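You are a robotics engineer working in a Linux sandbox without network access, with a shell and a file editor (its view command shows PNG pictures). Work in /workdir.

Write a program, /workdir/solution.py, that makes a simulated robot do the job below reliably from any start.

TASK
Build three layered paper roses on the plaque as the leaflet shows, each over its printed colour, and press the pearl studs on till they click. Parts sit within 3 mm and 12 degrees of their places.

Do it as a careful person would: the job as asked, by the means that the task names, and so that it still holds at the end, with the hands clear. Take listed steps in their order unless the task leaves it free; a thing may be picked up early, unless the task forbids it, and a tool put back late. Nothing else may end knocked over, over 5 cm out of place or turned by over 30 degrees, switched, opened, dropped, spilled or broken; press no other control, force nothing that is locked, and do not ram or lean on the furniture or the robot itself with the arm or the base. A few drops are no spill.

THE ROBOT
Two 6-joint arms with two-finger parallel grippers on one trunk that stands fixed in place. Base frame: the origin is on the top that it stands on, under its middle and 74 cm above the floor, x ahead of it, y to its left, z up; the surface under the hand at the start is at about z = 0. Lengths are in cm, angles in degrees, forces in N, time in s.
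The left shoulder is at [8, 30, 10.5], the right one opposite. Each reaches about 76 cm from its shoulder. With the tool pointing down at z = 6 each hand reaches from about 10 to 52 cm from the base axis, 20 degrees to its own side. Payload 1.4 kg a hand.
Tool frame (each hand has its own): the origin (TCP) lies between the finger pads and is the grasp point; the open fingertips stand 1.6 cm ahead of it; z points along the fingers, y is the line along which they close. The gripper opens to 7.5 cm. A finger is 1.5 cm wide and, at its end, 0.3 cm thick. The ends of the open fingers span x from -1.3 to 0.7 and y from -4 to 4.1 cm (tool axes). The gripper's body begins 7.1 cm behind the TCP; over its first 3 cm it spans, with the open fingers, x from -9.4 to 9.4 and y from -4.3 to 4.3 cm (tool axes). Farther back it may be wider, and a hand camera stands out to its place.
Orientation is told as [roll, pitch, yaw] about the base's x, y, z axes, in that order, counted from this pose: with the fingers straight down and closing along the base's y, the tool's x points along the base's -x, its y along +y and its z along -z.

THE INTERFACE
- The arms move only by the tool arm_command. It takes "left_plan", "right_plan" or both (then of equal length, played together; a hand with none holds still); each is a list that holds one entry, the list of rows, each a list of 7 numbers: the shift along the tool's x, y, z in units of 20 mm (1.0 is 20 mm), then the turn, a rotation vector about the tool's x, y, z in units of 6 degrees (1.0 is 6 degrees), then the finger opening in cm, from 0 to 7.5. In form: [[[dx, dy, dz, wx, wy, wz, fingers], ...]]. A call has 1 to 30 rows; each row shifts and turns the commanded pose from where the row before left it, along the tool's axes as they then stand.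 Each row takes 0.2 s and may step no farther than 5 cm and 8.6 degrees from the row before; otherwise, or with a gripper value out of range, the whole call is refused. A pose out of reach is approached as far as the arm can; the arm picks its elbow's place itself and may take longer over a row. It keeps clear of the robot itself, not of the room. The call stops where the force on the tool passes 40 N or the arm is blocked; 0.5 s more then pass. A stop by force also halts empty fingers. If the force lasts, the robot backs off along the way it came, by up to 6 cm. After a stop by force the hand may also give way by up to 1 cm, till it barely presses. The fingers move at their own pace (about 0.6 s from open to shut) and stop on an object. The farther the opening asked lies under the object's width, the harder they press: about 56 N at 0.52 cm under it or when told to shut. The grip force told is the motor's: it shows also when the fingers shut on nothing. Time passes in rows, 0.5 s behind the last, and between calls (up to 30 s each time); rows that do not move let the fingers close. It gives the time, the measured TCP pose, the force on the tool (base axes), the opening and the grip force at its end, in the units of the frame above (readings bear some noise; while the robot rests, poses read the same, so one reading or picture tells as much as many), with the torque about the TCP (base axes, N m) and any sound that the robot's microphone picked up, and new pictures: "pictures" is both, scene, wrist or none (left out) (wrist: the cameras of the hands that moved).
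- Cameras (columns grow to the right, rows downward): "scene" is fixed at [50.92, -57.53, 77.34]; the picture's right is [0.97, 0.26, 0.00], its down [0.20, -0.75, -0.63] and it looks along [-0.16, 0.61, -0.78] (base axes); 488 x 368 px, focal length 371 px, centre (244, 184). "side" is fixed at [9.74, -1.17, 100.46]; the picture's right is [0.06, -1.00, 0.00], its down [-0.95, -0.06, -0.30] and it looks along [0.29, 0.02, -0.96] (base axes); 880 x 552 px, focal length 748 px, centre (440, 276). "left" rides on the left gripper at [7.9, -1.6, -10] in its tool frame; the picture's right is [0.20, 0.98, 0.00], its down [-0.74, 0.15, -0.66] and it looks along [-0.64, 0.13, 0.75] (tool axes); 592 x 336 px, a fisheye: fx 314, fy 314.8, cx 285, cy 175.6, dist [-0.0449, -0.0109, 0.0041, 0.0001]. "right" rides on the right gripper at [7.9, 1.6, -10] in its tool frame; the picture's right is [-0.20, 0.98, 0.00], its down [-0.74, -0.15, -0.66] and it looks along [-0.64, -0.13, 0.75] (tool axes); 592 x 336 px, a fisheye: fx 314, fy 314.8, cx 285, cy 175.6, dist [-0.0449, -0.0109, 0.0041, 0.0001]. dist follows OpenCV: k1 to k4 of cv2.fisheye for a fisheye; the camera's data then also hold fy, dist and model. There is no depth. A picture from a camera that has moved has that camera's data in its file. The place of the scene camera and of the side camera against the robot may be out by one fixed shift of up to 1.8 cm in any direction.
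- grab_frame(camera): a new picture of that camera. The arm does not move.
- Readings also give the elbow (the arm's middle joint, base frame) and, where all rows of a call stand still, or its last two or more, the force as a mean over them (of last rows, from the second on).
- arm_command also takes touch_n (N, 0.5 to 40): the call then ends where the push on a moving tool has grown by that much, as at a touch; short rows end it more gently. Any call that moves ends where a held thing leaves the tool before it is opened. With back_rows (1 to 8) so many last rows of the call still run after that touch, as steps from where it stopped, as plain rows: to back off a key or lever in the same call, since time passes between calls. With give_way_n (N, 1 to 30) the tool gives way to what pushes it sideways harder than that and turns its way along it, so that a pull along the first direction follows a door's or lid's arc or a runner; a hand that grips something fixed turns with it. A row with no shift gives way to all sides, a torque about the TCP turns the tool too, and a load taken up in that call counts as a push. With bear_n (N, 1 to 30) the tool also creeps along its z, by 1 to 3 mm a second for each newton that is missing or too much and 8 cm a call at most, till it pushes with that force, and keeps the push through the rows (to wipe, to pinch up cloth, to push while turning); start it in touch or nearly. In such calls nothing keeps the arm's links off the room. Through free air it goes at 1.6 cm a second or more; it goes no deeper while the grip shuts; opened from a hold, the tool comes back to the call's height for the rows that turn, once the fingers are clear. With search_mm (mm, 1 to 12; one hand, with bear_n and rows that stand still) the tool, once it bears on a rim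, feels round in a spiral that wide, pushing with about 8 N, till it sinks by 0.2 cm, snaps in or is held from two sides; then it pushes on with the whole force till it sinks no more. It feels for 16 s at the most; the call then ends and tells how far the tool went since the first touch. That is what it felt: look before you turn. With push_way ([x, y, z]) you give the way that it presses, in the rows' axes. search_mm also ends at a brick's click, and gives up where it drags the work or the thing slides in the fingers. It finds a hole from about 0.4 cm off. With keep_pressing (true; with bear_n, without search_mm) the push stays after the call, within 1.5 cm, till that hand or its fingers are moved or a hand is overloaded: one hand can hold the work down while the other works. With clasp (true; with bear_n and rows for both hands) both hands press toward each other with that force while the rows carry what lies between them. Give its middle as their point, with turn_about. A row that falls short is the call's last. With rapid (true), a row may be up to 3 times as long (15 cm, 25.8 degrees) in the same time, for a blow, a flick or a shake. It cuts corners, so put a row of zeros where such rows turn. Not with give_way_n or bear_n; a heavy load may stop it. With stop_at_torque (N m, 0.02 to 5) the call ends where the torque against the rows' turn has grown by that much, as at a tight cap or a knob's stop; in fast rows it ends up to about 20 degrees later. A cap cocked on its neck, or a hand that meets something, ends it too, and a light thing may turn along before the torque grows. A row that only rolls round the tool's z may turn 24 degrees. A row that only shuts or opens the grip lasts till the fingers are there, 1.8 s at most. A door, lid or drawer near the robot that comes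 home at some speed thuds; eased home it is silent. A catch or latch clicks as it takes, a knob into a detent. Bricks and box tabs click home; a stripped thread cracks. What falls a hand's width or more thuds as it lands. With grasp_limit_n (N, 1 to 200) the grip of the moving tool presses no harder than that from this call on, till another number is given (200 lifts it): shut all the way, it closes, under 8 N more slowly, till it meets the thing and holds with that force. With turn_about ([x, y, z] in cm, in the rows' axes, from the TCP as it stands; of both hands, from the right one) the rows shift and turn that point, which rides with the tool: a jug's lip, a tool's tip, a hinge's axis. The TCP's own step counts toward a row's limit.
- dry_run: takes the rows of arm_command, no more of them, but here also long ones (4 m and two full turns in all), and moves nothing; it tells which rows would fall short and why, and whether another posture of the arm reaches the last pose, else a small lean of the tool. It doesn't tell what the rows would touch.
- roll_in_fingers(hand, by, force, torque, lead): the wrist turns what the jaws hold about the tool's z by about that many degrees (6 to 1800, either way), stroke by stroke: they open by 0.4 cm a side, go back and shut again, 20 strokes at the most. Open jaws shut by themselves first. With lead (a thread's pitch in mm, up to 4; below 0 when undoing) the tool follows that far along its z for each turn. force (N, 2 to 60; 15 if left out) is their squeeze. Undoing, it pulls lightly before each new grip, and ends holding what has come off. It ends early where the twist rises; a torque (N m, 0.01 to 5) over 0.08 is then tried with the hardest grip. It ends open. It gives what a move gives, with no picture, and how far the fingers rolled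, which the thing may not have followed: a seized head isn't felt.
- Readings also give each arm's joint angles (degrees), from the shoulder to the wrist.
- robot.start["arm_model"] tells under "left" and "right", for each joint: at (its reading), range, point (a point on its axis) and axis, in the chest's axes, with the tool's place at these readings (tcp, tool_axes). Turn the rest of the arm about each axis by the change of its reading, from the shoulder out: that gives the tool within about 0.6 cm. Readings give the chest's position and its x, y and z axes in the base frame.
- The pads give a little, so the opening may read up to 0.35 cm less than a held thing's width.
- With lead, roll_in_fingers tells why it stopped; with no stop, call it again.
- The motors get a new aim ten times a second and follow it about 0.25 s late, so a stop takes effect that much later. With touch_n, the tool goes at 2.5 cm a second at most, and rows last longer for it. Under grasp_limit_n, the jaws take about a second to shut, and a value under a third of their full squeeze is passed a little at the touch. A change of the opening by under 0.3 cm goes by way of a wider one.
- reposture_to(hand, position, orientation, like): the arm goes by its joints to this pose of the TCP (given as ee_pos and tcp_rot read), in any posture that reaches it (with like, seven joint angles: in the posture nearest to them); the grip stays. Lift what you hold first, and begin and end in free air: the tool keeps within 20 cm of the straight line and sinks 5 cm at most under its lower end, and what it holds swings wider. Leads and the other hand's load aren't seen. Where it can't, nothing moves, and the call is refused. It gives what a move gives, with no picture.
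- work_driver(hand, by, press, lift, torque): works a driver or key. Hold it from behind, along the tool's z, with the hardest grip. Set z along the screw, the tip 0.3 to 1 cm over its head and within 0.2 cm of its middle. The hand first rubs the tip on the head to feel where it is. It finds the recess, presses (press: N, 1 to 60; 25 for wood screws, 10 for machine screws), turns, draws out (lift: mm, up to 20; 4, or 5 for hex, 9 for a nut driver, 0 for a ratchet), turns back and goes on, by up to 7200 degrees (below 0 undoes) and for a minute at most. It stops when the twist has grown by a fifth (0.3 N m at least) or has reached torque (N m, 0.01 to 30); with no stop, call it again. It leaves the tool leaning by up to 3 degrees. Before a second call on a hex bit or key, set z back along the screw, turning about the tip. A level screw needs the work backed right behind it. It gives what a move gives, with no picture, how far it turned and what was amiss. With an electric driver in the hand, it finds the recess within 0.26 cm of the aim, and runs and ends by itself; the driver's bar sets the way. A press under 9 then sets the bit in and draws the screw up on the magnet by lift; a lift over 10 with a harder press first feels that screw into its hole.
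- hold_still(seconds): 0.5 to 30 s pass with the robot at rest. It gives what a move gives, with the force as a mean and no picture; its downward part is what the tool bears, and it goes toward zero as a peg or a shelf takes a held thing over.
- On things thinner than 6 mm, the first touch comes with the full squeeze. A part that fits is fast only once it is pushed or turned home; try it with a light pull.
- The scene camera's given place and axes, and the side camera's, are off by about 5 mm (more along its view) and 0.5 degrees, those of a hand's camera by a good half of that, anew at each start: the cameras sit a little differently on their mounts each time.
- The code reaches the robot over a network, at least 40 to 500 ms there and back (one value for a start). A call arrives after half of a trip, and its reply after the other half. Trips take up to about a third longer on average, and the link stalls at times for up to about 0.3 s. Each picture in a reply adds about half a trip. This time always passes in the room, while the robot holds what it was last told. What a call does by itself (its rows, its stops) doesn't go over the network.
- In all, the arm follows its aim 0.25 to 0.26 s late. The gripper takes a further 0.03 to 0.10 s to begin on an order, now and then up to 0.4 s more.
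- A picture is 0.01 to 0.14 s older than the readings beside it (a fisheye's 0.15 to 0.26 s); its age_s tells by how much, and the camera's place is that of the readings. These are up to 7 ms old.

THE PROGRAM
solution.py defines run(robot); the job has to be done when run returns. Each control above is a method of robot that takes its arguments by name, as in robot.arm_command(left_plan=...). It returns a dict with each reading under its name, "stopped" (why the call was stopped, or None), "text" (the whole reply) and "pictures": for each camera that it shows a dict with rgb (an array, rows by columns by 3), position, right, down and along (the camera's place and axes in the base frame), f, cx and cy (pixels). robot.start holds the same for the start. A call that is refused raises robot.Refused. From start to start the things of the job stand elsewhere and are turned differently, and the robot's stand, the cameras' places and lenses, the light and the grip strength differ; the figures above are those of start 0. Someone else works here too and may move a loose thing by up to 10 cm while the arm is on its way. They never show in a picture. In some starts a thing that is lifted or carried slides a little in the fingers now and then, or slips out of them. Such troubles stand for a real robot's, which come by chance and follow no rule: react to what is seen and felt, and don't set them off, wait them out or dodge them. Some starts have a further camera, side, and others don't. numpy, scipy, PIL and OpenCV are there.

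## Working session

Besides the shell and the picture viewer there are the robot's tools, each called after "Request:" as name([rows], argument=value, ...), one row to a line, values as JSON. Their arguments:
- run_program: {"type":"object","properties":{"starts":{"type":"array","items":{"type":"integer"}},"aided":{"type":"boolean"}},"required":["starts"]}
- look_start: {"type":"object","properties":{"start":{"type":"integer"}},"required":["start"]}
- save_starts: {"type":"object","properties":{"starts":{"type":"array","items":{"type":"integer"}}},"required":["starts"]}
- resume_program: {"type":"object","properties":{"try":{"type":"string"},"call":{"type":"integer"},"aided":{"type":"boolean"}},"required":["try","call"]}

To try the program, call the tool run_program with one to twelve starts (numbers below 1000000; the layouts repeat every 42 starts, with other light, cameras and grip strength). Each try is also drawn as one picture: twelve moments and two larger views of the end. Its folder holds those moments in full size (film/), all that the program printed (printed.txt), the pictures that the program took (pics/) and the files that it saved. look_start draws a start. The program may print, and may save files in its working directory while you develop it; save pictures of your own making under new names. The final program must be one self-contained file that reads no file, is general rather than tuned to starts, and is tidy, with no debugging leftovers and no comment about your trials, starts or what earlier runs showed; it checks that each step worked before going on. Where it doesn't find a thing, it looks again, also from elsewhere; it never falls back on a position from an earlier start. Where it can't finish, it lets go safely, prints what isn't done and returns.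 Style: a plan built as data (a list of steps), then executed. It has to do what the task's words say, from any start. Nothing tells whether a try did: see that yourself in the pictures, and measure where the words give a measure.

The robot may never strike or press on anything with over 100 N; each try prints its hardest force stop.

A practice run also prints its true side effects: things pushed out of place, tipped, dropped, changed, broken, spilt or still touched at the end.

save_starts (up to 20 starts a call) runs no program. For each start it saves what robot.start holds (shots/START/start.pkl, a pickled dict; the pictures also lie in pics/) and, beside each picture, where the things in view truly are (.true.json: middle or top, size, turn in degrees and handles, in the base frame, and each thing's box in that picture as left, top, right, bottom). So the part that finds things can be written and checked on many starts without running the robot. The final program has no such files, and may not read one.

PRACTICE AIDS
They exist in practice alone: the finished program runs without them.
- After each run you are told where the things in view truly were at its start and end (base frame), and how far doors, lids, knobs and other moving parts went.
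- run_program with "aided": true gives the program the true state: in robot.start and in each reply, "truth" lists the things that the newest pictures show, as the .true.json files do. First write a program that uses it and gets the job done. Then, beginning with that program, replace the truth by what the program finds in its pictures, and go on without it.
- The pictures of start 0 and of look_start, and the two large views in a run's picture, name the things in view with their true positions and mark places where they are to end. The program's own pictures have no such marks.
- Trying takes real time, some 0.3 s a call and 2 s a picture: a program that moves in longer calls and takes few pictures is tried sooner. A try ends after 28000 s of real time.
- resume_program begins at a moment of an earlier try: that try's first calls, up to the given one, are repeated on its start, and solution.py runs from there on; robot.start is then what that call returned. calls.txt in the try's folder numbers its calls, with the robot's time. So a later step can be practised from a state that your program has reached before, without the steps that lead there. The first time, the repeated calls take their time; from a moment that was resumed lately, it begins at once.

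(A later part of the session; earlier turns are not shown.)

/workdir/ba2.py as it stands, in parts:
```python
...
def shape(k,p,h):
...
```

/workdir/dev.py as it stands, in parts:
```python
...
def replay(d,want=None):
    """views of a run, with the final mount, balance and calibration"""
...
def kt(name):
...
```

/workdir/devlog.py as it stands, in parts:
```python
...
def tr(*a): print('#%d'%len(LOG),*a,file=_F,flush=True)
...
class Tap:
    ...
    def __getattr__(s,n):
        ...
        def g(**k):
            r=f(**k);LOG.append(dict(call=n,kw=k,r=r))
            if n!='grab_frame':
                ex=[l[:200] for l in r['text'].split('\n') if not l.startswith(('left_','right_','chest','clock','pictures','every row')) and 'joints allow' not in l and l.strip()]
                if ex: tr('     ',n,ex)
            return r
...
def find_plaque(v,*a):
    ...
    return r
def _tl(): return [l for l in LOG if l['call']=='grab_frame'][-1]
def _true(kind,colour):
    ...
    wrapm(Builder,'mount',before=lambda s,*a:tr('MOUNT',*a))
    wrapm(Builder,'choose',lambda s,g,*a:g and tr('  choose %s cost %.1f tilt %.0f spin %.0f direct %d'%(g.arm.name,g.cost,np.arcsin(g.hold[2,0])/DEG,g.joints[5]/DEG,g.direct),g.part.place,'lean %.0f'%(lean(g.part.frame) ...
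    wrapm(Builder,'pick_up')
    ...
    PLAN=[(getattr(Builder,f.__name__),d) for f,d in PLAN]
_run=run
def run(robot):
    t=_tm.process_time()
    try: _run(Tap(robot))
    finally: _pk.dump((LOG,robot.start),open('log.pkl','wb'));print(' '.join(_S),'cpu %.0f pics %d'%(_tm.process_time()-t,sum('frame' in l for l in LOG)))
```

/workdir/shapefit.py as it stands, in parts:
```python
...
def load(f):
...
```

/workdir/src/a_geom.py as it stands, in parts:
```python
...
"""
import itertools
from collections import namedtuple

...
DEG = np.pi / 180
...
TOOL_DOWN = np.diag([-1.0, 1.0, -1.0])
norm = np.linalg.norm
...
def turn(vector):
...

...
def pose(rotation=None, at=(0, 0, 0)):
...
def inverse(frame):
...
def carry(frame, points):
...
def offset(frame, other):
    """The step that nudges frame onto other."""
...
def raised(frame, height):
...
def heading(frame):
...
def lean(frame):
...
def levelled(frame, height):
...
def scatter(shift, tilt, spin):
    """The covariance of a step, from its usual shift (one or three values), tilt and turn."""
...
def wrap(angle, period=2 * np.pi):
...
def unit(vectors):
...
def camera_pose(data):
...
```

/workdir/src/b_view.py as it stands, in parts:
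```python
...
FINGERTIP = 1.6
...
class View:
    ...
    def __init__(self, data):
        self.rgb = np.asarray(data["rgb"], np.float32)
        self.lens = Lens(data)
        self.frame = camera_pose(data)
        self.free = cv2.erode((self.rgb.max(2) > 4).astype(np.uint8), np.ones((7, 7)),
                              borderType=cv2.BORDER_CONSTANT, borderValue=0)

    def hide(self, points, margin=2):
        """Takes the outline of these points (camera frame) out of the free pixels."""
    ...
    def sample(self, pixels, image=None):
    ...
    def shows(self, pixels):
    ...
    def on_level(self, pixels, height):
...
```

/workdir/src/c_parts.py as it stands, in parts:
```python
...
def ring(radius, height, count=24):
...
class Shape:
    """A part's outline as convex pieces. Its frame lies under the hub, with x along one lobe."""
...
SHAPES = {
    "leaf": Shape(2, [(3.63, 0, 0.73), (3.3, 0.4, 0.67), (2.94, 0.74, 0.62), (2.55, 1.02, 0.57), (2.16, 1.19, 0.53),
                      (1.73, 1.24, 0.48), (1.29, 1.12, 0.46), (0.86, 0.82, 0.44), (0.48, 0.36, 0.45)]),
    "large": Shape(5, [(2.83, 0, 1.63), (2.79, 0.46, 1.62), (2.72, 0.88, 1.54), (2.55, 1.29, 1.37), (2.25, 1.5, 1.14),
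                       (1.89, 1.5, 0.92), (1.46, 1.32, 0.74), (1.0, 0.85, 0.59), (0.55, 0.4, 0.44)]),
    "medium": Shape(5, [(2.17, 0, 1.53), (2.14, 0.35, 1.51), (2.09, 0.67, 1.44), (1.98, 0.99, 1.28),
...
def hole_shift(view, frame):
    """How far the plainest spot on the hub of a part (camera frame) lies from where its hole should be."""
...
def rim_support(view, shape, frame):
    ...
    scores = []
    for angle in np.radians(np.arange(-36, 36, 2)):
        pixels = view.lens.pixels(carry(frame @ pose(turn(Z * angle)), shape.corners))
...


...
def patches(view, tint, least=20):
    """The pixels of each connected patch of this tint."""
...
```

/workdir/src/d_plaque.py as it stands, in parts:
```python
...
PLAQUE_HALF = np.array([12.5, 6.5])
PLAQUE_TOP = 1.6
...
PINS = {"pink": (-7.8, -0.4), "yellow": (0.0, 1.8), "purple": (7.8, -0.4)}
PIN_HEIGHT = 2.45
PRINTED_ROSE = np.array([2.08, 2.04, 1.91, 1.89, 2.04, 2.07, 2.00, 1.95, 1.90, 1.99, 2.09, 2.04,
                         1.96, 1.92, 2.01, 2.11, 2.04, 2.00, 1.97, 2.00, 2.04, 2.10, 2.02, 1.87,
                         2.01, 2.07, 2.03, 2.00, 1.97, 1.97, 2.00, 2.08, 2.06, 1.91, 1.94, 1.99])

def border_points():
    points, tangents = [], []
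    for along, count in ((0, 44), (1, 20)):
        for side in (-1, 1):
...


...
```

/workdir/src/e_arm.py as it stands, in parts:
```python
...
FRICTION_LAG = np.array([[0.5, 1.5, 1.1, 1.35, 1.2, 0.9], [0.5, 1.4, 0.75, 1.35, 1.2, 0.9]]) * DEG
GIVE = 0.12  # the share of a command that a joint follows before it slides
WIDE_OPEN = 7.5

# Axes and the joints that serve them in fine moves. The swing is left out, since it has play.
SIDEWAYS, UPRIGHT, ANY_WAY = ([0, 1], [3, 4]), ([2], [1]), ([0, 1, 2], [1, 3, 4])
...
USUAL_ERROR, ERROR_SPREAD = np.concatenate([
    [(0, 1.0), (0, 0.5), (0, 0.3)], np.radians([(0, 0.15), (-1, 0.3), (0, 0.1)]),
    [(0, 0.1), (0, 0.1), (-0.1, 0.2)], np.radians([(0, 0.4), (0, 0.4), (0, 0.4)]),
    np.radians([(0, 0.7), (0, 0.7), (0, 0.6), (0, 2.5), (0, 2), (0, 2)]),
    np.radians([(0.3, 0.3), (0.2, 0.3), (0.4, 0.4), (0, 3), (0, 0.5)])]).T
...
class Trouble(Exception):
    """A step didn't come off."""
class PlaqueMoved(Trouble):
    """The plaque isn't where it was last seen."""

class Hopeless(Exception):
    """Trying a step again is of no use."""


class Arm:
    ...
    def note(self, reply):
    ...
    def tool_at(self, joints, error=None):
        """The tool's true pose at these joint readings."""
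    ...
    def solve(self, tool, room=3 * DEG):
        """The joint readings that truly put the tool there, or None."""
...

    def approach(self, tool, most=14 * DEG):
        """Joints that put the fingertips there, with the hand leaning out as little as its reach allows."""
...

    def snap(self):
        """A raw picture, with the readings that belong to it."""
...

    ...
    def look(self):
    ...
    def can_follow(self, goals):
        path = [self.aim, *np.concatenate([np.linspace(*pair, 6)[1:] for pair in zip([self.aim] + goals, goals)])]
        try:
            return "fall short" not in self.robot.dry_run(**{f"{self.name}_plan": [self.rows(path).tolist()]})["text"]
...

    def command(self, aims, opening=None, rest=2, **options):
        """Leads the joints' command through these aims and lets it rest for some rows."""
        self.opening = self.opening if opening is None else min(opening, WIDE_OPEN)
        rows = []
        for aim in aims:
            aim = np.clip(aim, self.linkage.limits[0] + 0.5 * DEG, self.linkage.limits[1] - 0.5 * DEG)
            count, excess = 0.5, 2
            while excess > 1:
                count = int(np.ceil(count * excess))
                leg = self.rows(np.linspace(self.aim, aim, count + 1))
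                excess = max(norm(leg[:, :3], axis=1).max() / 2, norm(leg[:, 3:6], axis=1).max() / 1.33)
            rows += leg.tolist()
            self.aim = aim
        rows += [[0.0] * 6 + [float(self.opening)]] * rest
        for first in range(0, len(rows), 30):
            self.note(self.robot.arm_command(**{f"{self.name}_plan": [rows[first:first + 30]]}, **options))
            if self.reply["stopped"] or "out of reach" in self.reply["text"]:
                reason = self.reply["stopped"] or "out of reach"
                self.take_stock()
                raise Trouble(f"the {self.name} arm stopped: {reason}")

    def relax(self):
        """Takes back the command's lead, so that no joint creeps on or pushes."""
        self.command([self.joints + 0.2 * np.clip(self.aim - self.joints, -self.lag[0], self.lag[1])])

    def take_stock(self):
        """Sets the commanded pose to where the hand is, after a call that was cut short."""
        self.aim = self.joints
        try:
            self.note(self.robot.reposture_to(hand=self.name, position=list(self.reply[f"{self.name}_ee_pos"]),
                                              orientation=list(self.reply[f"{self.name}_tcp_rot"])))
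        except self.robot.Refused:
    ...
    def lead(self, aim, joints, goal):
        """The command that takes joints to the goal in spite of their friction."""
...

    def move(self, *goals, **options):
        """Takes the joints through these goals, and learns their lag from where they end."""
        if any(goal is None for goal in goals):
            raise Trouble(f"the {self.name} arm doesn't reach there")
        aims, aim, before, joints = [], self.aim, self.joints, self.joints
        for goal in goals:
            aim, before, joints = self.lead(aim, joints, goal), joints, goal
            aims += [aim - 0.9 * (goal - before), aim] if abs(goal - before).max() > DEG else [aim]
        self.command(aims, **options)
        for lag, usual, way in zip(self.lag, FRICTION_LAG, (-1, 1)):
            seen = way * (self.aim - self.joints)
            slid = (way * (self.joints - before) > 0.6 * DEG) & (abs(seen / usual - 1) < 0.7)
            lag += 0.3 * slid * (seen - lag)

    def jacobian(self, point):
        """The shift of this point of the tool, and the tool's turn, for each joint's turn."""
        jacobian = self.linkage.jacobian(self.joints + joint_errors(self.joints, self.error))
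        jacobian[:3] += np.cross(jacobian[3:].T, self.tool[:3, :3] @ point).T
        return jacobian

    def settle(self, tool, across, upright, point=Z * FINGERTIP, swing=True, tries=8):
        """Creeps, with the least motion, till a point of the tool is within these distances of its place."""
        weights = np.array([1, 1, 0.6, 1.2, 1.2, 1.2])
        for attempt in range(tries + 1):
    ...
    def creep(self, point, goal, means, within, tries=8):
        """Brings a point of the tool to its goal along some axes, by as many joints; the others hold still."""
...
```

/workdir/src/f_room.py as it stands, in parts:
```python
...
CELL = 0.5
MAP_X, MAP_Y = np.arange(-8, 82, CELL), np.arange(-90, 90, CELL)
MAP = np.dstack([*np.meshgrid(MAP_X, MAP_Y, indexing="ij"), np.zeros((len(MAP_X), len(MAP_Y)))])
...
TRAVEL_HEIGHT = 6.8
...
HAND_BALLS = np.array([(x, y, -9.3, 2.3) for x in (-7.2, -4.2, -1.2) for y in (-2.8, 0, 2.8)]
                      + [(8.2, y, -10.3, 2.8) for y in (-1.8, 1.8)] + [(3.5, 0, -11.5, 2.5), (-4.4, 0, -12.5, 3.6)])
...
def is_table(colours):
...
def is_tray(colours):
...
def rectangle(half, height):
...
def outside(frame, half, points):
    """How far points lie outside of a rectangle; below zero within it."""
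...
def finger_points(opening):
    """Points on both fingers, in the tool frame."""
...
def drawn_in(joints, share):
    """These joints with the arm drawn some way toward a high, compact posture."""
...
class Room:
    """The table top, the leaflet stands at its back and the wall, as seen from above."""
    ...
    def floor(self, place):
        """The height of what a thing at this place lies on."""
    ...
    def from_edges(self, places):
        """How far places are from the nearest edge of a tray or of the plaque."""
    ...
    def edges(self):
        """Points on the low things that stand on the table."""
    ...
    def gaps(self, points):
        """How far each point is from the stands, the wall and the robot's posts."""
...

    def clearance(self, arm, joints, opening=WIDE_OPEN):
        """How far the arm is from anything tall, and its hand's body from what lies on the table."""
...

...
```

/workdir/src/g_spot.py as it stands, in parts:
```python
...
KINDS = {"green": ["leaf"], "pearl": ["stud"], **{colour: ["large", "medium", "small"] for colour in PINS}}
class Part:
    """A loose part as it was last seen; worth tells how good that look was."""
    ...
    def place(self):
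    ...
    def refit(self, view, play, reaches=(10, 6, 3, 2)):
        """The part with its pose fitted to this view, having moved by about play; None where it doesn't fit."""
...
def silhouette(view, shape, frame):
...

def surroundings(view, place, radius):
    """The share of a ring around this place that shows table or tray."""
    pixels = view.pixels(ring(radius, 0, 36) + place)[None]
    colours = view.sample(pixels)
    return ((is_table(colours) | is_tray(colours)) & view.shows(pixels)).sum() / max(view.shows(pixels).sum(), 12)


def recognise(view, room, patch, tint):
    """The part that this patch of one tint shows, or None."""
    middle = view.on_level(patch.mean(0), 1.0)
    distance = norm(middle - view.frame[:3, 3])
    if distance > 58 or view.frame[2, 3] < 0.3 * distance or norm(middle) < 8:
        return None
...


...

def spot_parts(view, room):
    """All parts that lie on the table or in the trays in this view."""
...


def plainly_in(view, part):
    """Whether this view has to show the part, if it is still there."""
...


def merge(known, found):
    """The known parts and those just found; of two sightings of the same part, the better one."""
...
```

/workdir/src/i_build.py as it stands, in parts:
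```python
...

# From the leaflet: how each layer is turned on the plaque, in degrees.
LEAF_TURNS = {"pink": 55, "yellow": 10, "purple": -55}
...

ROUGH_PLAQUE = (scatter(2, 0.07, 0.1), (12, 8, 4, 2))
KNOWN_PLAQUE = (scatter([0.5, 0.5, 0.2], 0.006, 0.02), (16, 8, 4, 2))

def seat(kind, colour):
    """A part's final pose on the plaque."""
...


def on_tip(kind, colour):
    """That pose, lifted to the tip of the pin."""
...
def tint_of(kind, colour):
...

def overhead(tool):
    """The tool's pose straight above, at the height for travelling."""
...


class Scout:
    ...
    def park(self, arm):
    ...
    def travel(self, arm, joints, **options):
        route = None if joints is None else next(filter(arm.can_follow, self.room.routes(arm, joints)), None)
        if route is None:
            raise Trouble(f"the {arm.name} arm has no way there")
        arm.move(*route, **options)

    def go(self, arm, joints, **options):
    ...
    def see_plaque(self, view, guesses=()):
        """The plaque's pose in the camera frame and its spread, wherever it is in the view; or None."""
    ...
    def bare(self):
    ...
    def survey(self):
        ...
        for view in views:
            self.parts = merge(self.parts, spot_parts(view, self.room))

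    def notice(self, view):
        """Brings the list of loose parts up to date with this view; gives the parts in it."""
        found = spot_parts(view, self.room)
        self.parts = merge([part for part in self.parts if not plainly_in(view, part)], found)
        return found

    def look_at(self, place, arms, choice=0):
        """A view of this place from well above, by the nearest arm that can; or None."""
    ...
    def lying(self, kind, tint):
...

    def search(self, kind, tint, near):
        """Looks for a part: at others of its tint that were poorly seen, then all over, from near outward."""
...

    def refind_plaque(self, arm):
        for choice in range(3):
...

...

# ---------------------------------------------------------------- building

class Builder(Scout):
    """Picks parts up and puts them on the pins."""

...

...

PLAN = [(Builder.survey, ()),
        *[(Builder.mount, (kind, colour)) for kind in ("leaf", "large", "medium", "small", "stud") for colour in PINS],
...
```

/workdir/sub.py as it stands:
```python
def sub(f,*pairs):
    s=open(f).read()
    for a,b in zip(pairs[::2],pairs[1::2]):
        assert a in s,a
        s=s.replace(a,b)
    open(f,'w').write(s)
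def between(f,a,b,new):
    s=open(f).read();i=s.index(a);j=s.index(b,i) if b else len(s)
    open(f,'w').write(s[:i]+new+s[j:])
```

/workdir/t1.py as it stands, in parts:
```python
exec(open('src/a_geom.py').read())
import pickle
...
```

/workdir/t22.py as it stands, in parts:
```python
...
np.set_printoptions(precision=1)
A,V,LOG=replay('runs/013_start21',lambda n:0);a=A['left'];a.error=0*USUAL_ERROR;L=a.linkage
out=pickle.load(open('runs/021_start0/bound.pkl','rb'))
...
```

```bash
cd /workdir && cp -r src src_v020 && python - <<'E'
from sub import *
# ---- arm
f='src/e_arm.py'
sub(f,'WIDE_OPEN = 7.5\n','ROW_STEP = np.radians([8, 4, 4, 7, 8, 8])  # faster, the arm swings on after a move\nWIDE_OPEN = 7.5\n')
between(f,'    def approach(','    def snap(','''    def approach(self, tool, most=18 * DEG):
        """Joints that put the fingertips there, with the hand leaning out no more than spares the elbow; or None."""
        tip = carry(tool, Z * FINGERTIP)
        axis = np.cross(unit(np.r_[tip[:2] - self.linkage.base, 0]), Z)
        joints = None
        for angle in np.arange(0, most, DEG):
            nearly, joints = joints, self.solve(pose(turn(axis * angle), tip) @ pose(at=-tip) @ tool)
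            if joints is not None and (nearly is not None or joints[2] > 18 * DEG):
                break
        return joints

''')
between(f,'    def command(','    def relax(','''    def command(self, aims, opening=None, rest=2, **options):
        """Leads the joints' command through these aims and lets it rest for some rows; tells if it got there."""
        self.opening = self.opening if opening is None else min(opening, WIDE_OPEN)
        rows = []
        for aim in aims:
            aim = np.clip(aim, self.linkage.limits[0] + 0.5 * DEG, self.linkage.limits[1] - 0.5 * DEG)
            count, excess = (abs(aim - self.aim) / ROW_STEP).max() / 2 + 0.01, 2
            while excess > 1:
                count = int(np.ceil(count * excess))
                leg = self.rows(np.linspace(self.aim, aim, count + 1))
                excess = max(norm(leg[:, :3], axis=1).max() / 2, norm(leg[:, 3:6], axis=1).max() / 1.33)
            rows += leg.tolist()
            self.aim = aim
        rows += [[0.0] * 6 + [float(self.opening)]] * rest
        for first in range(0, len(rows), 30):
            self.note(self.robot.arm_command(**{f"{self.name}_plan": [rows[first:first + 30]]}, **options))
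            stopped = self.reply["stopped"]
            if stopped or "out of reach" in self.reply["text"]:
                self.take_stock()
                if stopped and "left the tool" in stopped:
                    self.lose_load()
                if stopped:
                    raise Trouble(f"the {self.name} arm {stopped}")
                return False
        return True

    def lose_load(self):
        self.load = None
        raise Dropped("it slipped out of the fingers", carry(self.tool, Z * FINGERTIP))

''')
between(f,'    def move(','    def jacobian(self, point','''    def move(self, *goals, **options):
        """Takes the joints through these goals; tells if they got there."""
        if any(goal is None for goal in goals):
            raise Trouble(f"the {self.name} arm doesn't reach there")
        aims, aim, before, joints = [], self.aim, self.joints, self.joints
        for goal in goals:
            aim, before, joints = self.lead(aim, joints, goal), joints, goal
            aims += [aim - 0.9 * (goal - before), aim] if abs(goal - before).max() > DEG else [aim]
        arrived = self.command(aims, **options)
        if arrived:
            self.learn(self.joints - before, np.sign(joints - before))
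        return arrived

    def learn(self, moved, way):
        """Learns the joints' lag from a move. What friction can't explain is an error in the command's record."""
        index = (way > 0).astype(int), np.arange(6)
        excess = way * (self.aim - self.joints) - self.lag[index]
        friction = np.clip(excess, -0.6 * DEG, 0.6 * DEG)
        self.lag[index] += 0.3 * friction * (way * moved > 0.6 * DEG)
        self.lag = np.clip(self.lag, 0.4 * FRICTION_LAG, 1.6 * FRICTION_LAG)
        self.aim = self.aim - 0.7 * way * (excess - friction) * (way * moved > 3 * DEG)

''')
sub(f,'''class Hopeless(''','''class Dropped(Trouble):
    """A part has fallen near a place."""

    def __init__(self, text, place):
        super().__init__(text)
        self.place = place * [1, 1, 0]


class Hopeless(''',
'''        path = [self.aim, *np.concatenate([np.linspace(*pair, 6)[1:] for pair in zip([self.aim] + goals, goals)])]
''','''        if any(goal is None for goal in goals):
            return False
        path = [self.aim, *np.concatenate([np.linspace(*pair, 6)[1:] for pair in zip([self.aim] + goals, goals)])]
''')

# ---- parts
sub('src/c_parts.py','    for angle in np.radians(np.arange(-36, 36, 2)):','    for angle in np.radians(np.arange(-36, 36, 2) if shape.lobes else [0]):')

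# ---- room
sub('src/f_room.py','''    def clearance(''','''    def on_robot(self, place):
        """Whether a place lies on the mast's foot or on an arm's base plate."""
        return norm(place[:2]) < 6.5 or any((abs(place[:2] - base) < (4.6, 10.6)).all() for base in self.bases)

    def toward_robot(self, place):
        """The direction from a place to the nearest of the robot's posts."""
        return np.r_[unit(min((post - place[:2] for post in [np.zeros(2), *self.bases]), key=norm)), 0]

    def clearance(''')

# ---- spotting
f='src/g_spot.py'
sub(f,'or norm(middle) < 8:','or room.on_robot(middle):')
between(f,'def surroundings(','def recognise(','''def surroundings(view, place, radius):
    """The share of a ring around this place that shows table, tray or plaque."""
    pixels = view.pixels(ring(radius, 0, 36) + place)[None]
    colours = view.sample(pixels)
    ground = is_table(colours) | is_tray(colours)
    if view.plaque is not None:
        ground |= outside(view.plaque, PLAQUE_HALF, view.on_level(pixels, PLAQUE_TOP)) < 1
    return (ground & view.shows(pixels)).sum() / max(view.shows(pixels).sum(), 12)


''')
between(f,'def spot_parts(','def plainly_in(','''def without_roses(view, built, tint):
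    """A copy of a view in which what belongs on the plaque and has this tint is hidden."""
    view = copy.copy(view)
    if view.plaque is not None:
        hidden = np.zeros_like(view.free)
        for colour, kinds in built.items():
            if colour == tint:
                hidden |= silhouette(view, PRINT, view.plaque @ seat("leaf", colour))
            for kind in kinds:
                if tint_of(kind, colour) == tint:
                    hidden |= silhouette(view, SHAPES[kind], view.plaque @ seat(kind, colour))
        view.free = view.free & 1 - cv2.dilate(hidden, np.ones((9, 9)))
        if tint == "pearl":
            box = np.r_[rectangle(PLAQUE_HALF, 0), rectangle(PLAQUE_HALF, -PLAQUE_TOP)]
            view.hide(carry(inverse(view.frame) @ view.plaque, box))
    return view


def spot_parts(view, room, built):
    """All loose parts in this view."""
    views = {tint: without_roses(view, built, tint) for tint in KINDS}
    parts = [recognise(views[tint], room, patch, tint) for tint in KINDS for patch in patches(views[tint], tint)]
    return [part for part in parts if part]


''')
sub('src/b_view.py','        self.frame = camera_pose(data)\n','        self.frame, self.plaque = camera_pose(data), None\n')
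sub('src/a_geom.py','import itertools\n','import copy\nimport itertools\n')
# leaflet data moves to the plaque section
s=open('src/i_build.py').read()
i,j=s.index('# From the leaflet'),s.index('ROUGH_PLAQUE =');turns=s[i:j];s=s[:i]+s[j:]
i,j=s.index('def seat('),s.index('def overhead(');fns=s[i:j];s=s[:i]+s[j:]
open('src/i_build.py','w').write(s)
sub('src/d_plaque.py','\n\ndef border_points','PRINT = Shape(0, [(PRINTED_ROSE.max(), 0), (0.2, PIN_HEIGHT)])\n\n'+turns+'\n'+fns+'def border_points')
E
cat > src/h_grasp.py <<'E'


# ---------------------------------------------------------------- choosing a grasp

# Where a part is held: the height on it, how far below that the fingertips end, its width there, the opening
# to come with, the force, and the step between the directions from which it can be held.
Grip = namedtuple("Grip", "height depth width opening force step")
GRIPS = {"leaf": Grip(0.25, 0.15, 1.5, 2.9, 10, 20), "large": Grip(1.55, 0.65, 5.6, 7.2, 4, 18),
         "medium": Grip(1.45, 0.65, 4.3, 5.9, 4, 18), "small": Grip(1.2, 0.44, 3.1, 4.6, 4, 18),
         "stud": Grip(0.85, 0.19, 1.4, 2.9, 25, 20)}
# The hand's tilts and their cost. Below zero it reaches farther, above zero nearer to the robot.
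FINE_TILTS = {0: 0, 10: 0.2, -10: 1, -20: 3}
TILTS = {**FINE_TILTS, 22: 1.5, 32: 2.5, -28: 5, -36: 8}
# A leaf pair's width between fingers that come so many degrees askew of its waist.
LEAF_WIDTHS = {0: 1.5, 20: 2.9, 40: 4.5, 60: 5.9}
DETOUR = 3  # the cost of setting a part down and taking it anew

Grasp = namedtuple("Grasp", "cost arm part grip hold joints direct")


def skew(kind, around):
    return abs(wrap(around, 180)) if kind == "leaf" else 0


def grip_for(kind, around):
    width = LEAF_WIDTHS[skew(kind, around)]
    return GRIPS[kind]._replace(width=width, opening=width + 1.5, force=3) if skew(kind, around) else GRIPS[kind]


def hold(kind, tilt, around):
    """The tool's pose in the frame of a part that it holds. A steep hand goes deeper, but not into the floor."""
    grip, steep = GRIPS[kind], tilt not in FINE_TILTS
    turned = turn(Z * around * DEG) @ turn(Y * tilt * DEG) @ TOOL_DOWN
    tool = pose(turned, Z * grip.height) @ pose(at=[steep * tilt / 120, 0, grip.depth + 0.2 * steep - FINGERTIP])
    return raised(tool, max(0, -carry(tool, finger_points(0))[:, 2].min()))


def hand_room(tool, things):
    """How far the hand's body stays from these points."""
    apart = norm(carry(tool, HAND_BALLS[:, :3])[:, None] - things, axis=2)
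    return (apart - HAND_BALLS[:, 3:]).min(initial=9)


def finger_room(tool, grip, things, floor):
    """How far the fingers stay from the tops of these points and, roughly, from the floor."""
    fingers = carry(tool, np.r_[finger_points(grip.opening), finger_points(grip.width)])
    apart = fingers[fingers[:, 2] < 6, None] - things[norm(things - tool[:3, 3], axis=1) < 9]
    apart[..., 2] = np.maximum(apart[..., 2], 0)
    return min(norm(apart, axis=2).min(initial=1), fingers[:, 2].min() - floor + 0.8)


def effort(room, arm, tool, opening, spare=4 * DEG):
    """How awkward a pose is for an arm; infinite where it can't or mustn't take it."""
    joints = arm.solve(raised(tool, 1), spare)
    if joints is None:
        return np.inf
    free = room.clearance(arm, joints, opening) - 0.6
    if free < 0.5:
        return np.inf
    cramped = max(0, -joints[1] / DEG - 10) / 8 + max(0, 25 - joints[2] / DEG) / 8
    return max(0, 3 - free) + cramped + joints[4] ** 2 * 2 + joints[5] ** 2 / 4


def stances(room, arm, kind, frame, fine=False):
    """The effort of each way (tilt, around) in which an arm can hold a part at this pose."""
    ways = itertools.product(FINE_TILTS if fine else TILTS, range(0, 360, GRIPS[kind].step))
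    efforts = {(tilt, around): effort(room, arm, frame @ hold(kind, tilt, around), grip_for(kind, around).opening)
               for tilt, around in ways if skew(kind, around) in ([0] if fine else LEAF_WIDTHS)}
    return {way: cost for way, cost in efforts.items() if cost < np.inf}


def grasps(room, arms, part, things, at_pin):
    """All ways to pick a part up, by pin. at_pin holds the arms' stances there; a direct grasp serves there too."""
    things = things[norm(things - part.place, axis=1) < 20]
    doubtful = part.kind == "stud" and room.from_edges(part.place) < 1.3
    period = 360 // part.shape.lobes if part.shape.lobes else GRIPS[part.kind].step
    found = {pin: [] for pin in at_pin}
    for arm in arms:
        for (tilt, around), cost in stances(room, arm, part.kind, part.frame).items():
            grip, holding = grip_for(part.kind, around), hold(part.kind, tilt, around)
            tool = part.frame @ holding
            if hand_room(tool, things) < 0.3:
                continue
            cost += 25 * max(0, 0.8 - finger_room(tool, grip, things, room.floor(part.place))) ** 2
            cost += TILTS[tilt] / 2 + skew(part.kind, around) / 12
            for pin, ways in at_pin.items():
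                onward = [(there + TILTS[way[0]], taker is arm and way[0] == tilt and (way[1] - around) % period == 0)
                          for taker in arms for way, there in ways[taker].items()]
                direct = min((there for there, same in onward if same and not doubtful), default=np.inf)
                anew = DETOUR + min(onward, default=[np.inf])[0]
                if anew < np.inf:
                    joints = arm.solve(raised(tool, 1))
                    found[pin].append(Grasp(cost + min(direct, anew), arm, part, grip, holding, joints, direct <= anew))
    return found


def free_spots(room, parts, arms, goal):
    """Places to set a part down on, those handiest for these arms and the way to the goal first."""
    spots = MAP[::4, ::4].reshape(-1, 3)
    open_ground = ndimage.distance_transform_edt(room.top & ~room.cluttered)[::4, ::4].ravel() * CELL
    free = [open_ground, room.from_edges(spots), outside(room.plaque, PLAQUE_HALF, spots), room.gaps(spots) - 5]
    free += [norm(spots - part.place, axis=1) - part.shape.radius for part in parts]
    free = np.min(free, axis=0)
    cost = np.max([abs(norm(spots[:, :2] - arm.linkage.base, axis=1) - 31) for arm in arms], axis=0)
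    cost = np.maximum(cost, 5) - 3 * np.minimum(free, 6) + norm(spots - goal, axis=1) / 12
    return [spots[k] + Z * room.floor(spots[k]) for k in np.argsort(cost) if free[k] > 3.8][:120]
E
python - <<'E'
from sub import *
f='src/i_build.py'
sub(f,'''        if route is None:
            raise Trouble(f"the {arm.name} arm has no way there")
        arm.move(*route, **options)
''','''        if route is None or not arm.move(*route, **options):
            raise Trouble(f"the {arm.name} arm has no way there")
''','self.parts = merge(self.parts, spot_parts(view, self.room))','self.parts = merge(self.parts, spot_parts(view, self.room, self.built))',
'''        found = spot_parts(view, self.room)
''','''        fit = self.see_plaque(view, [self.room.plaque])
        if fit and np.trace(fit[1][:2, :2]) < 0.15 ** 2:
            view.plaque = view.frame @ fit[0]
            if norm(offset(self.room.plaque, view.plaque) * [1, 1, 0, 0, 0, 10]) > 1.5:
                self.room.plaque = levelled(view.plaque, PLAQUE_TOP)
        found = spot_parts(view, self.room, self.built)
''','''    def search(''','''    def things(self, but=None):
        """Points on all that lies on the table."""
        loose = [carry(part.frame, part.shape.corners) for part in self.parts if part is not but]
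        roses = [carry(self.room.plaque @ seat(kind, colour), SHAPES[kind].corners)
                 for colour, kinds in self.built.items() for kind in kinds]
        return np.concatenate([self.room.edges(), *loose, *roses])

    def search(''')
between(f,'    def refind_plaque(','# ---------------------------------------------------------------- building','''    def refind_plaque(self, arm, first=0):
        """Looks from well above for the plaque, wherever it is by now; gives the view."""
        for choice in range(first, first + 3):
            view = self.look_at(self.room.plaque[:3, 3], [arm], choice)
            fit = view and self.see_plaque(view, [self.room.plaque])
            if fit:
                view.plaque = view.frame @ fit[0]
                self.room.plaque = levelled(view.plaque, PLAQUE_TOP)
                return view
        raise Trouble("the plaque isn't to be seen")

    def track_plaque(self, view):
        """Finds the plaque's pose as it is against the hand in this view; gives the view."""
        fit = find_plaque(view, [self.room.plaque], self.bare(), *KNOWN_PLAQUE)
        if not fit or np.trace(fit[1][:2, :2]) > 0.15 ** 2:
            raise PlaqueMoved("the plaque isn't where it was")
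        view.plaque = view.frame @ fit[0]
        self.room.plaque = levelled(view.plaque, PLAQUE_TOP)
        return view


''')
between(f,'class Builder(','PLAN = [','''# How deep a part goes on its pin before it is let go, and how much the fingers open then: the upper parts
# are let go early, so that the fingertips stay above the petals below.
RELEASES = {"leaf": (0.62, 0.6), "large": (0.62, 0.8), "medium": (0.58, 0.8), "small": (0.4, 0.9), "stud": (0.48, 0.45)}


class Builder(Scout):
    """Picks parts up and puts them on the pins."""

    def choose(self, kind, colour, habit):
        """The best grasp of a part for this pin, or None. habit favours grasps near the arm's present posture."""
        def cost(grasp):
            tried = sum(np.exp(-norm(grasp.joints - joints) ** 2 / 0.2) for joints in self.failed)
            return grasp.cost + habit * norm(grasp.joints - grasp.arm.joints) + 3 * tried

        def total(order):
            first, *others = (ways[part][pin] for part, pin in zip(order, pins))
            return 1.02 * min(map(cost, first), default=50) + sum(min([50] + [g.cost for g in rest]) for rest in others)

        tint = tint_of(kind, colour)
        pins = [colour] + [pin for pin in PINS if pin != colour != tint and kind not in self.built[pin]]
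        at_pin = {pin: {arm: stances(self.room, arm, kind, self.room.plaque @ on_tip(kind, pin), fine=True)
                        for arm in self.arms} for pin in pins}
        ways = {part: grasps(self.room, self.arms, part, self.things(but=part), at_pin)
                for part in self.lying(kind, tint)[:len(pins)]}
        part = min(itertools.permutations(ways), key=total)[0]
        self.last_seen = part.place
        grasp = next(filter(self.can_take, sorted(ways[part][colour], key=cost)[:60]), None)
        if grasp is None:
            self.parts.remove(part)
        return grasp

    def can_take(self, grasp):
        """Whether the robot lets the arm go to a grasp, and a little nearer to its own body still."""
        arm, tool = grasp.arm, grasp.part.frame @ grasp.hold
        nearer = pose(at=0.7 * self.room.toward_robot(grasp.part.place) - 0.3 * Z) @ tool
        goals = [arm.approach(frame) for frame in (overhead(tool), overhead(nearer), nearer, tool)]
        self.park(arm.partner)
        return arm.can_follow([drawn_in(arm.joints, 1), drawn_in(grasp.joints, 1), *goals])

    def fetch(self, kind, colour):
        """Goes to a part for this pin and takes it, wherever it lies by now; gives the grasp."""
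        tint, in_view = tint_of(kind, colour), []
        for attempt in range(10):
            if not self.lying(kind, tint):
                self.search(kind, tint, self.last_seen)
            grasp = self.choose(kind, colour, 0.1 + attempt ** 2 * bool(in_view))
            if grasp is None:
                in_view = []
                continue
            arm, tool = grasp.arm, grasp.part.frame @ grasp.hold
            above = arm.approach(overhead(tool))
            away = offset(arm.tool, arm.tool_at(above))
            self.failed.append(grasp.joints)
            if grasp.part in in_view and norm(away[:3]) < 2.5 and norm(away[3:]) < 40 * DEG:
                self.pick_up(grasp)
                self.failed.clear()
                return grasp
            self.go(arm, above, opening=grasp.grip.opening, grasp_limit_n=200)
            self.failed.pop()
            self.parts.remove(grasp.part)
            in_view = self.notice(arm.look())
        raise Trouble("no hand gets to it")

    def pick_up(self, grasp):
        arm, part, grip = grasp.arm, grasp.part, grasp.grip
        for _ in range(3):
            arm.move(arm.approach(raised(part.frame @ grasp.hold, 1.5)), opening=grip.opening)
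            part = part.refit(arm.look(), scatter([0.15, 0.15, 0.04], 0.01, 0.02))
            if part is None:
                raise Trouble("it isn't under the hand")
            if norm(offset(arm.tool, raised(part.frame @ grasp.hold, 1.5))[:2]) < 0.7:
                break
        arm.settle(raised(part.frame @ grasp.hold, 0.25), 0.25, 0.2, swing=False, tries=2)
        arm.settle(raised(part.frame @ grasp.hold, -0.03), 0.12, 0.08, swing=False, tries=5)
        arm.relax()
        held = inverse(arm.tool) @ part.frame
        held[:3, 3] -= Y * carry(held, Z * grip.height)[1]
        before, narrowest = arm.tool, GRIPS[part.kind].width
        for _ in range(3):
            arm.command([], opening=0, rest=8, grasp_limit_n=grip.force)
            if arm.width < narrowest + 0.15:
                break
        if not narrowest - 0.45 < arm.width < grip.width + 0.45:
            raise Trouble("the fingers missed it")
        self.parts.remove(grasp.part)
        arm.load, arm.held = part, held
        self.watch_load(arm, np.hypot([0.15, 0.06, 0.04], offset(before, arm.tool)[:3]), 3 * DEG, 0)
        self.first_held = arm.held
        arm.move(arm.approach(raised(arm.tool, 1.5)), arm.approach(overhead(arm.tool)))
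        self.watch_load(arm)

    def watch_load(self, arm, shift=(0.1, 0.04, 0.3), tilt=6 * DEG, least=0.8):
        """Looks how the part sits in the fingers; a change under least pixels is noise. Gives the view."""
        part = arm.load
        if arm.width < 0.3:
            arm.lose_load()
        view = arm.look()
        part.frame = arm.tool @ arm.held
        tilt = tilt if part.shape.lobes else 0.005
        axes = block_diag(*[arm.held[:3, :3]] * 2)
        fitted = part.refit(view, axes.T @ scatter(shift, tilt, tilt) @ axes)
        if fitted:
            before, after = (view.pixels(carry(state.frame, part.shape.corners)) for state in (part, fitted))
            if norm(after - before, axis=1).mean() > least:
                arm.load, arm.held = fitted, inverse(arm.tool) @ fitted.frame
        return view

    def let_go(self, arm):
        arm.relax()
        opening = min(arm.width + RELEASES[arm.load.kind][1], WIDE_OPEN)
        for _ in range(3):
            arm.command([], opening=opening, rest=4)
            if arm.width > opening - 0.15:
                break
        arm.load = None
        self.rise(arm)

    def rise(self, arm):
        arm.creep(Z * FINGERTIP, carry(arm.tool, Z * FINGERTIP) + Z * 1.2, ANY_WAY, 0.5, 2)
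        arm.move(arm.approach(raised(overhead(arm.tool), 0.5), 45 * DEG))

    def set_down(self, arm, colour):
        """Lays the held part on free ground from where it can be taken to its pin."""
        def cost(frame):
            tool = frame @ inverse(arm.held)
            free = hand_room(tool, things) > 1 and finger_room(tool, GRIPS[part.kind], things, -1) > 0.6
            return effort(self.room, arm, tool, arm.width) if free else np.inf

        part, pin, things = arm.load, carry(self.room.plaque, [*PINS[colour], 0]), self.things()
        taker = min(self.arms, key=lambda other: abs(norm(pin[:2] - other.linkage.base) - 28))
        for spot in free_spots(self.room, self.parts, [arm, taker], pin):
            frame = min((pose(turn(Z * angle * DEG), spot) for angle in range(0, 360, 20)), key=cost)
            if cost(frame) < 4:
                break
        else:
            raise Trouble("there is no room to set it down")
        self.go(arm, arm.approach(overhead(frame @ inverse(arm.held))))
        self.watch_load(arm)
        arm.move(arm.approach(raised(frame, 0.8) @ inverse(arm.held)))
        arm.settle(raised(frame, 0.05) @ inverse(arm.held), 1, 0.1, arm.held[:3, 3], tries=4)
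        self.let_go(arm)
        self.parts.append(Part(part.kind, part.tint, frame, 0.15))

    def sight_pin(self, arm, colour):
        """Where the pin's tip is from the held part's hole."""
        view, part = self.watch_load(arm), arm.load
        if part.kind == "stud":
            shifted = norm(offset(self.first_held, arm.held)[:3]) > 0.2 and "snap" not in arm.sounds
        else:
            shifted = part.kind != "leaf" and hole_shift(view, inverse(arm.mount) @ arm.held) > 0.17
        if shifted:
            raise Trouble("it has shifted in the fingers")
        view.free &= 1 - cv2.dilate(silhouette(view, part.shape, part.frame), np.ones((9, 9)))
        return carry(self.track_plaque(view).plaque, [*PINS[colour], PIN_HEIGHT]) - (arm.tool @ arm.held)[:3, 3]

    def shift_load(self, arm, shift, means, within, tries=8):
        hole = arm.held[:3, 3]
        return arm.creep(hole, carry(arm.tool, hole) + shift, means, within, tries)

    def bring_over_pin(self, arm, colour):
        """Takes the held part, turned as the leaflet shows, to just over the tip of its pin."""
        def over(height):
            tip = self.room.plaque @ on_tip(arm.load.kind, colour)
            tools = [tip @ pose(turn(Z * angle)) @ inverse(arm.held) for angle in np.arange(0, 6.28, period)]
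            costs = [effort(self.room, arm, tool, arm.width, 2 * DEG) + habit * norm(offset(arm.tool, tool)[3:])
                     for tool in tools]
            if min(costs) == np.inf:
                raise Trouble("the hand can't bring it to the pin as it holds it")
            return raised(tools[np.argmin(costs)], height)

        period, habit = arm.load.shape.period, 0
        for _ in range(3):
            self.go(arm, arm.approach(overhead(over(0) @ pose(at=-2.5 * X))))
            try:
                self.sight_pin(arm, colour)
                break
            except PlaqueMoved:
                self.refind_plaque(arm)
        habit = 5
        arm.move(arm.approach(over(1.5)))
        arm.settle(over(1.1), 0.2, 0.25, arm.held[:3, 3], tries=3)
        arm.relax()

    def line_up(self, arm, colour):
        """Steers the hole onto the arc along which the shoulder lowers it to the pin; gives the way left."""
        for _ in range(7):
            tip, way = self.sight_pin(arm, colour), arm.jacobian(arm.held[:3, 3])[:3, 1]
            miss = tip - way * tip[2] / way[2]
            if tip[2] > -0.25 and norm(miss) > 0.15:
                self.shift_load(arm, tip + Z * 0.5, UPRIGHT, 0.15, 3)
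            elif tip[2] < -0.85:
                self.shift_load(arm, miss, SIDEWAYS, 0.08, 4)
                self.shift_load(arm, tip + Z * 0.6, UPRIGHT, 0.22, 2)
            else:
                self.shift_load(arm, miss, SIDEWAYS, 0.04)
                if norm(miss) < 0.1:
                    break
        return tip

    def thread(self, arm, colour):
        """Slips the held part over the tip of its pin."""
        depth = RELEASES[arm.load.kind][0]
        for _ in range(3):
            self.bring_over_pin(arm, colour)
            self.shift_load(arm, self.line_up(arm, colour) - Z * 0.18, UPRIGHT, 0.15, 2)
            self.shift_load(arm, self.sight_pin(arm, colour) - Z * depth, ANY_WAY, 0.1, 3 * ("snap" not in arm.sounds))
            if "snap" in arm.sounds:
                return
            tip = self.sight_pin(arm, colour)
            if tip[2] > depth - 0.18 and norm(tip[:2]) < 0.25 and lean(arm.tool @ arm.held) < 12 * DEG:
                self.shift_load(arm, Z * max(0, tip[2] - depth), UPRIGHT, 0.13, 2)
                return
            self.shift_load(arm, Z * 1.0, UPRIGHT, 0.3, 3)
        raise Trouble("it doesn't go over the pin")

    def confirm(self, arm, kind, colour):
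        """Makes sure that a part sits on its pin, from here or else from farther off."""
        for attempt in range(3):
            try:
                view = self.refind_plaque(arm, attempt - 1) if attempt else self.track_plaque(arm.look())
            except PlaqueMoved:
                continue
            seated = view.plaque @ raised(seat(kind, colour), 0.15 * (kind == "stud"))
            if rim_support(view, SHAPES[kind], inverse(view.frame) @ seated)[0] > 0.7:
                return
        raise Dropped("it doesn't sit on its pin", carry(self.room.plaque, [*PINS[colour], 0]))

    def press(self, arm, colour):
        """Leans on a stud with the shut fingertips, a little harder each time, till it clicks."""
        top = np.r_[PINS[colour], PIN_HEIGHT + SHAPES["stud"].height - 0.35]
        point = np.array([0.05 - np.clip(1.2 * arm.tool[2, 0], -0.4, 0.4), 0, FINGERTIP])
        tool = pose(arm.tool, carry(self.room.plaque, top)) @ pose(at=-point)
        arm.command([], opening=0, rest=4)
        arm.move(arm.approach(raised(tool, 1.1)))
        arm.relax()
        for _ in range(3):
            goal, way = carry(self.track_plaque(arm.look()).plaque, top), arm.jacobian(point)[:3, 1]
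            above = goal + way * (carry(arm.tool, point) - goal)[2] / way[2]
            near = norm(above - carry(arm.tool, point)) < 0.4
            arm.creep(point, above, SIDEWAYS, 0.07)
            if near:
                break
        arm.creep(point, goal, UPRIGHT, 0.15, 2)
        for _ in range(16):
            if "snap" not in arm.sounds:
                arm.command([arm.aim - arm.jacobian(point)[2] * [0, 1, 1, 0, 0, 0] * 0.011 * DEG])
        arm.relax()
        self.rise(arm)
        if "snap" not in arm.sounds:
            raise Trouble("the stud didn't click")

    def back_off(self, colour):
        """After a mishap: lifts both hands clear and lays down what they hold."""
        for arm in self.arms:
            if carry(arm.tool, Z * FINGERTIP)[2] < TRAVEL_HEIGHT - 0.8:
                if not arm.load and arm.opening < arm.width - 0.5:
                    arm.command([], opening=arm.width + 1, rest=4)
                self.rise(arm)
            if arm.load:
                self.set_down(arm, colour)

    def mount(self, kind, colour):
        """Puts one part on its pin."""
        if len(self.built[colour]) != list(SHAPES).index(kind):
            raise Hopeless("the part below it is missing")
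        self.last_seen, self.failed = self.room.plaque[:3, 3], []
        for _ in range(12):
            try:
                self.back_off(colour)
                grasp = self.fetch(kind, colour)
                if not grasp.direct:
                    continue
                arm = grasp.arm
                arm.sounds = ""
                self.thread(arm, colour)
                self.let_go(arm)
                self.confirm(arm, kind, colour)
                self.built[colour].append(kind)
                break
            except Trouble as trouble:
                print(f"{colour} {kind}: {trouble}; trying again")
                if isinstance(trouble, Dropped):
                    self.last_seen = trouble.place
        else:
            self.back_off(colour)
            raise Hopeless("it didn't get on its pin")
        if kind == "stud" and "snap" not in arm.sounds:
            self.press(arm, colour)
            self.confirm(arm, kind, colour)

    def finish(self):
        for arm in self.arms:
            self.park(arm)


''')
sub('devlog.py',"if ex: tr(","ex=[l for l in ex if not l.startswith('stops so far')]\n                if ex: tr(",
"def _tl():","""_rs=rim_support
def rim_support(v,sh,F):
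    r=_rs(v,sh,F);tr('    rim %.2f %d'%(r[0],round(r[1]/DEG)));return r
def _tl():""",
"g.joints[5]/DEG,g.direct),g.part.place","g.joints[5]/DEG,g.direct),g.grip.width,g.part.place",
"    finally: _pk.dump","""    finally:
        try: print('END',_end())
        except Exception as e: print(repr(e))
        _pk.dump""","_run=run\n",'''def _end():
    seen={};P=None
    for l in LOG:
        T=l['r'].get('truth',[])
        for x in T:
            if 'plaque' in x['name']: P=pose(turn(Z*x['yaw']*DEG),[*x['centre'][:2],PLAQUE_TOP])
        for x in T if any('plaque' in x['name'] for x in T) else []:
            for k in SHAPES:
                for c in PINS:
                    S=P@seat(k,c)
                    if k in x['name'] and (k in('leaf','stud') or c in x['name']):
                        d=carry(inverse(S),x['centre'])-Z*x['size'][2]/2
                        if norm(d)<1.5: seen[k,c]=norm(d),round(wrap(x['yaw']*DEG-heading(S),SHAPES[k].period)/DEG)*(k!='stud')
    return len(seen),['%s %s %.2f %d'%(*k,*v) for k,v in seen.items() if v[0]>.22 or abs(v[1])>3]
_run=run
''',"print(' '.join(_S),'cpu","print('cpu")
E
cat src/*.py devlog.py > solution.py; python -c "import solution"; cat > t11.py <<'E'
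from dev import *
from truth import things
np.set_printoptions(precision=1)
A,V,LOG=replay('runs/013_start21',lambda n:0);A=list(A.values())
for a in A: a.error=USUAL_ERROR
room=Room.__new__(Room);room.foot=55;room.wall=74;room.beside_stand=np.full(len(MAP_Y),30.);room.bases=[a.linkage.base for a in A];room.trays=[];room.cluttered=np.zeros(MAP.shape[:2],bool)
n=0;rel=0;t0=time.time()
for i in range(int(sys.argv[1]),40,2):
    TH=things(i);pl=[t for t in TH if 'plaque' in t['name']][0];P=room.plaque=pose(turn(Z*pl['yaw']*DEG),[*pl['centre'][:2],PLAQUE_TOP]);out=[]
    cols=itertools.cycle(PINS);parts=[(Part(*kt(t['name']),pose(turn(Z*t['yaw']*DEG),[*t['centre'][:2],0]),1),t) for t in sorted(TH,key=lambda t:t['name']) if kt(t['name'])[0]]
    for part,t in parts:
        k,c=part.kind,part.tint;r=min(norm(part.place[:2]-a.linkage.base) for a in A)
        if 15<r<52 and norm(part.place)>12: continue
        col=c if c in PINS else next(cols);K=list(SHAPES);TT=np.concatenate([room.edges()]+[carry(p.frame,p.shape.corners)+Z*.4 for p,_ in parts if p is not part and K.index(p.kind)>=K.index(k)])
        G=grasps(room,A,part,TT,{col:{a:stances(room,a,k,P@on_tip(k,col),True) for a in A}})[col];n+=1
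        if not G: out.append('NONE %s %s %s'%(k,t['centre'],t['yaw']));continue
        g=min(G,key=lambda g:g.cost);rel+=not g.direct
        if g.cost>8: out.append('%s%s r%d t%d w%.1f c%.0f n%d'%(k[:2],'' if g.direct else '*',r,round(np.arcsin(g.hold[2,0])/DEG),g.grip.width,g.cost,len(G)))
    if out: print(i,', '.join(out))
print(n,rel,time.time()-t0)
E
python t11.py 0 & python t11.py 1; wait
```

```text
1 le* r9 t22 w2.9 c9 n9
9 le* r9 t10 w2.9 c9 n8
19 NONE large [61.7, 57.2, 0.8] 121.0
42 15 16.220062494277954
12 le* r57 t-28 w5.9 c11 n6
36 sm* r8 t-36 w3.1 c9 n2
40 17 18.989445686340332
```

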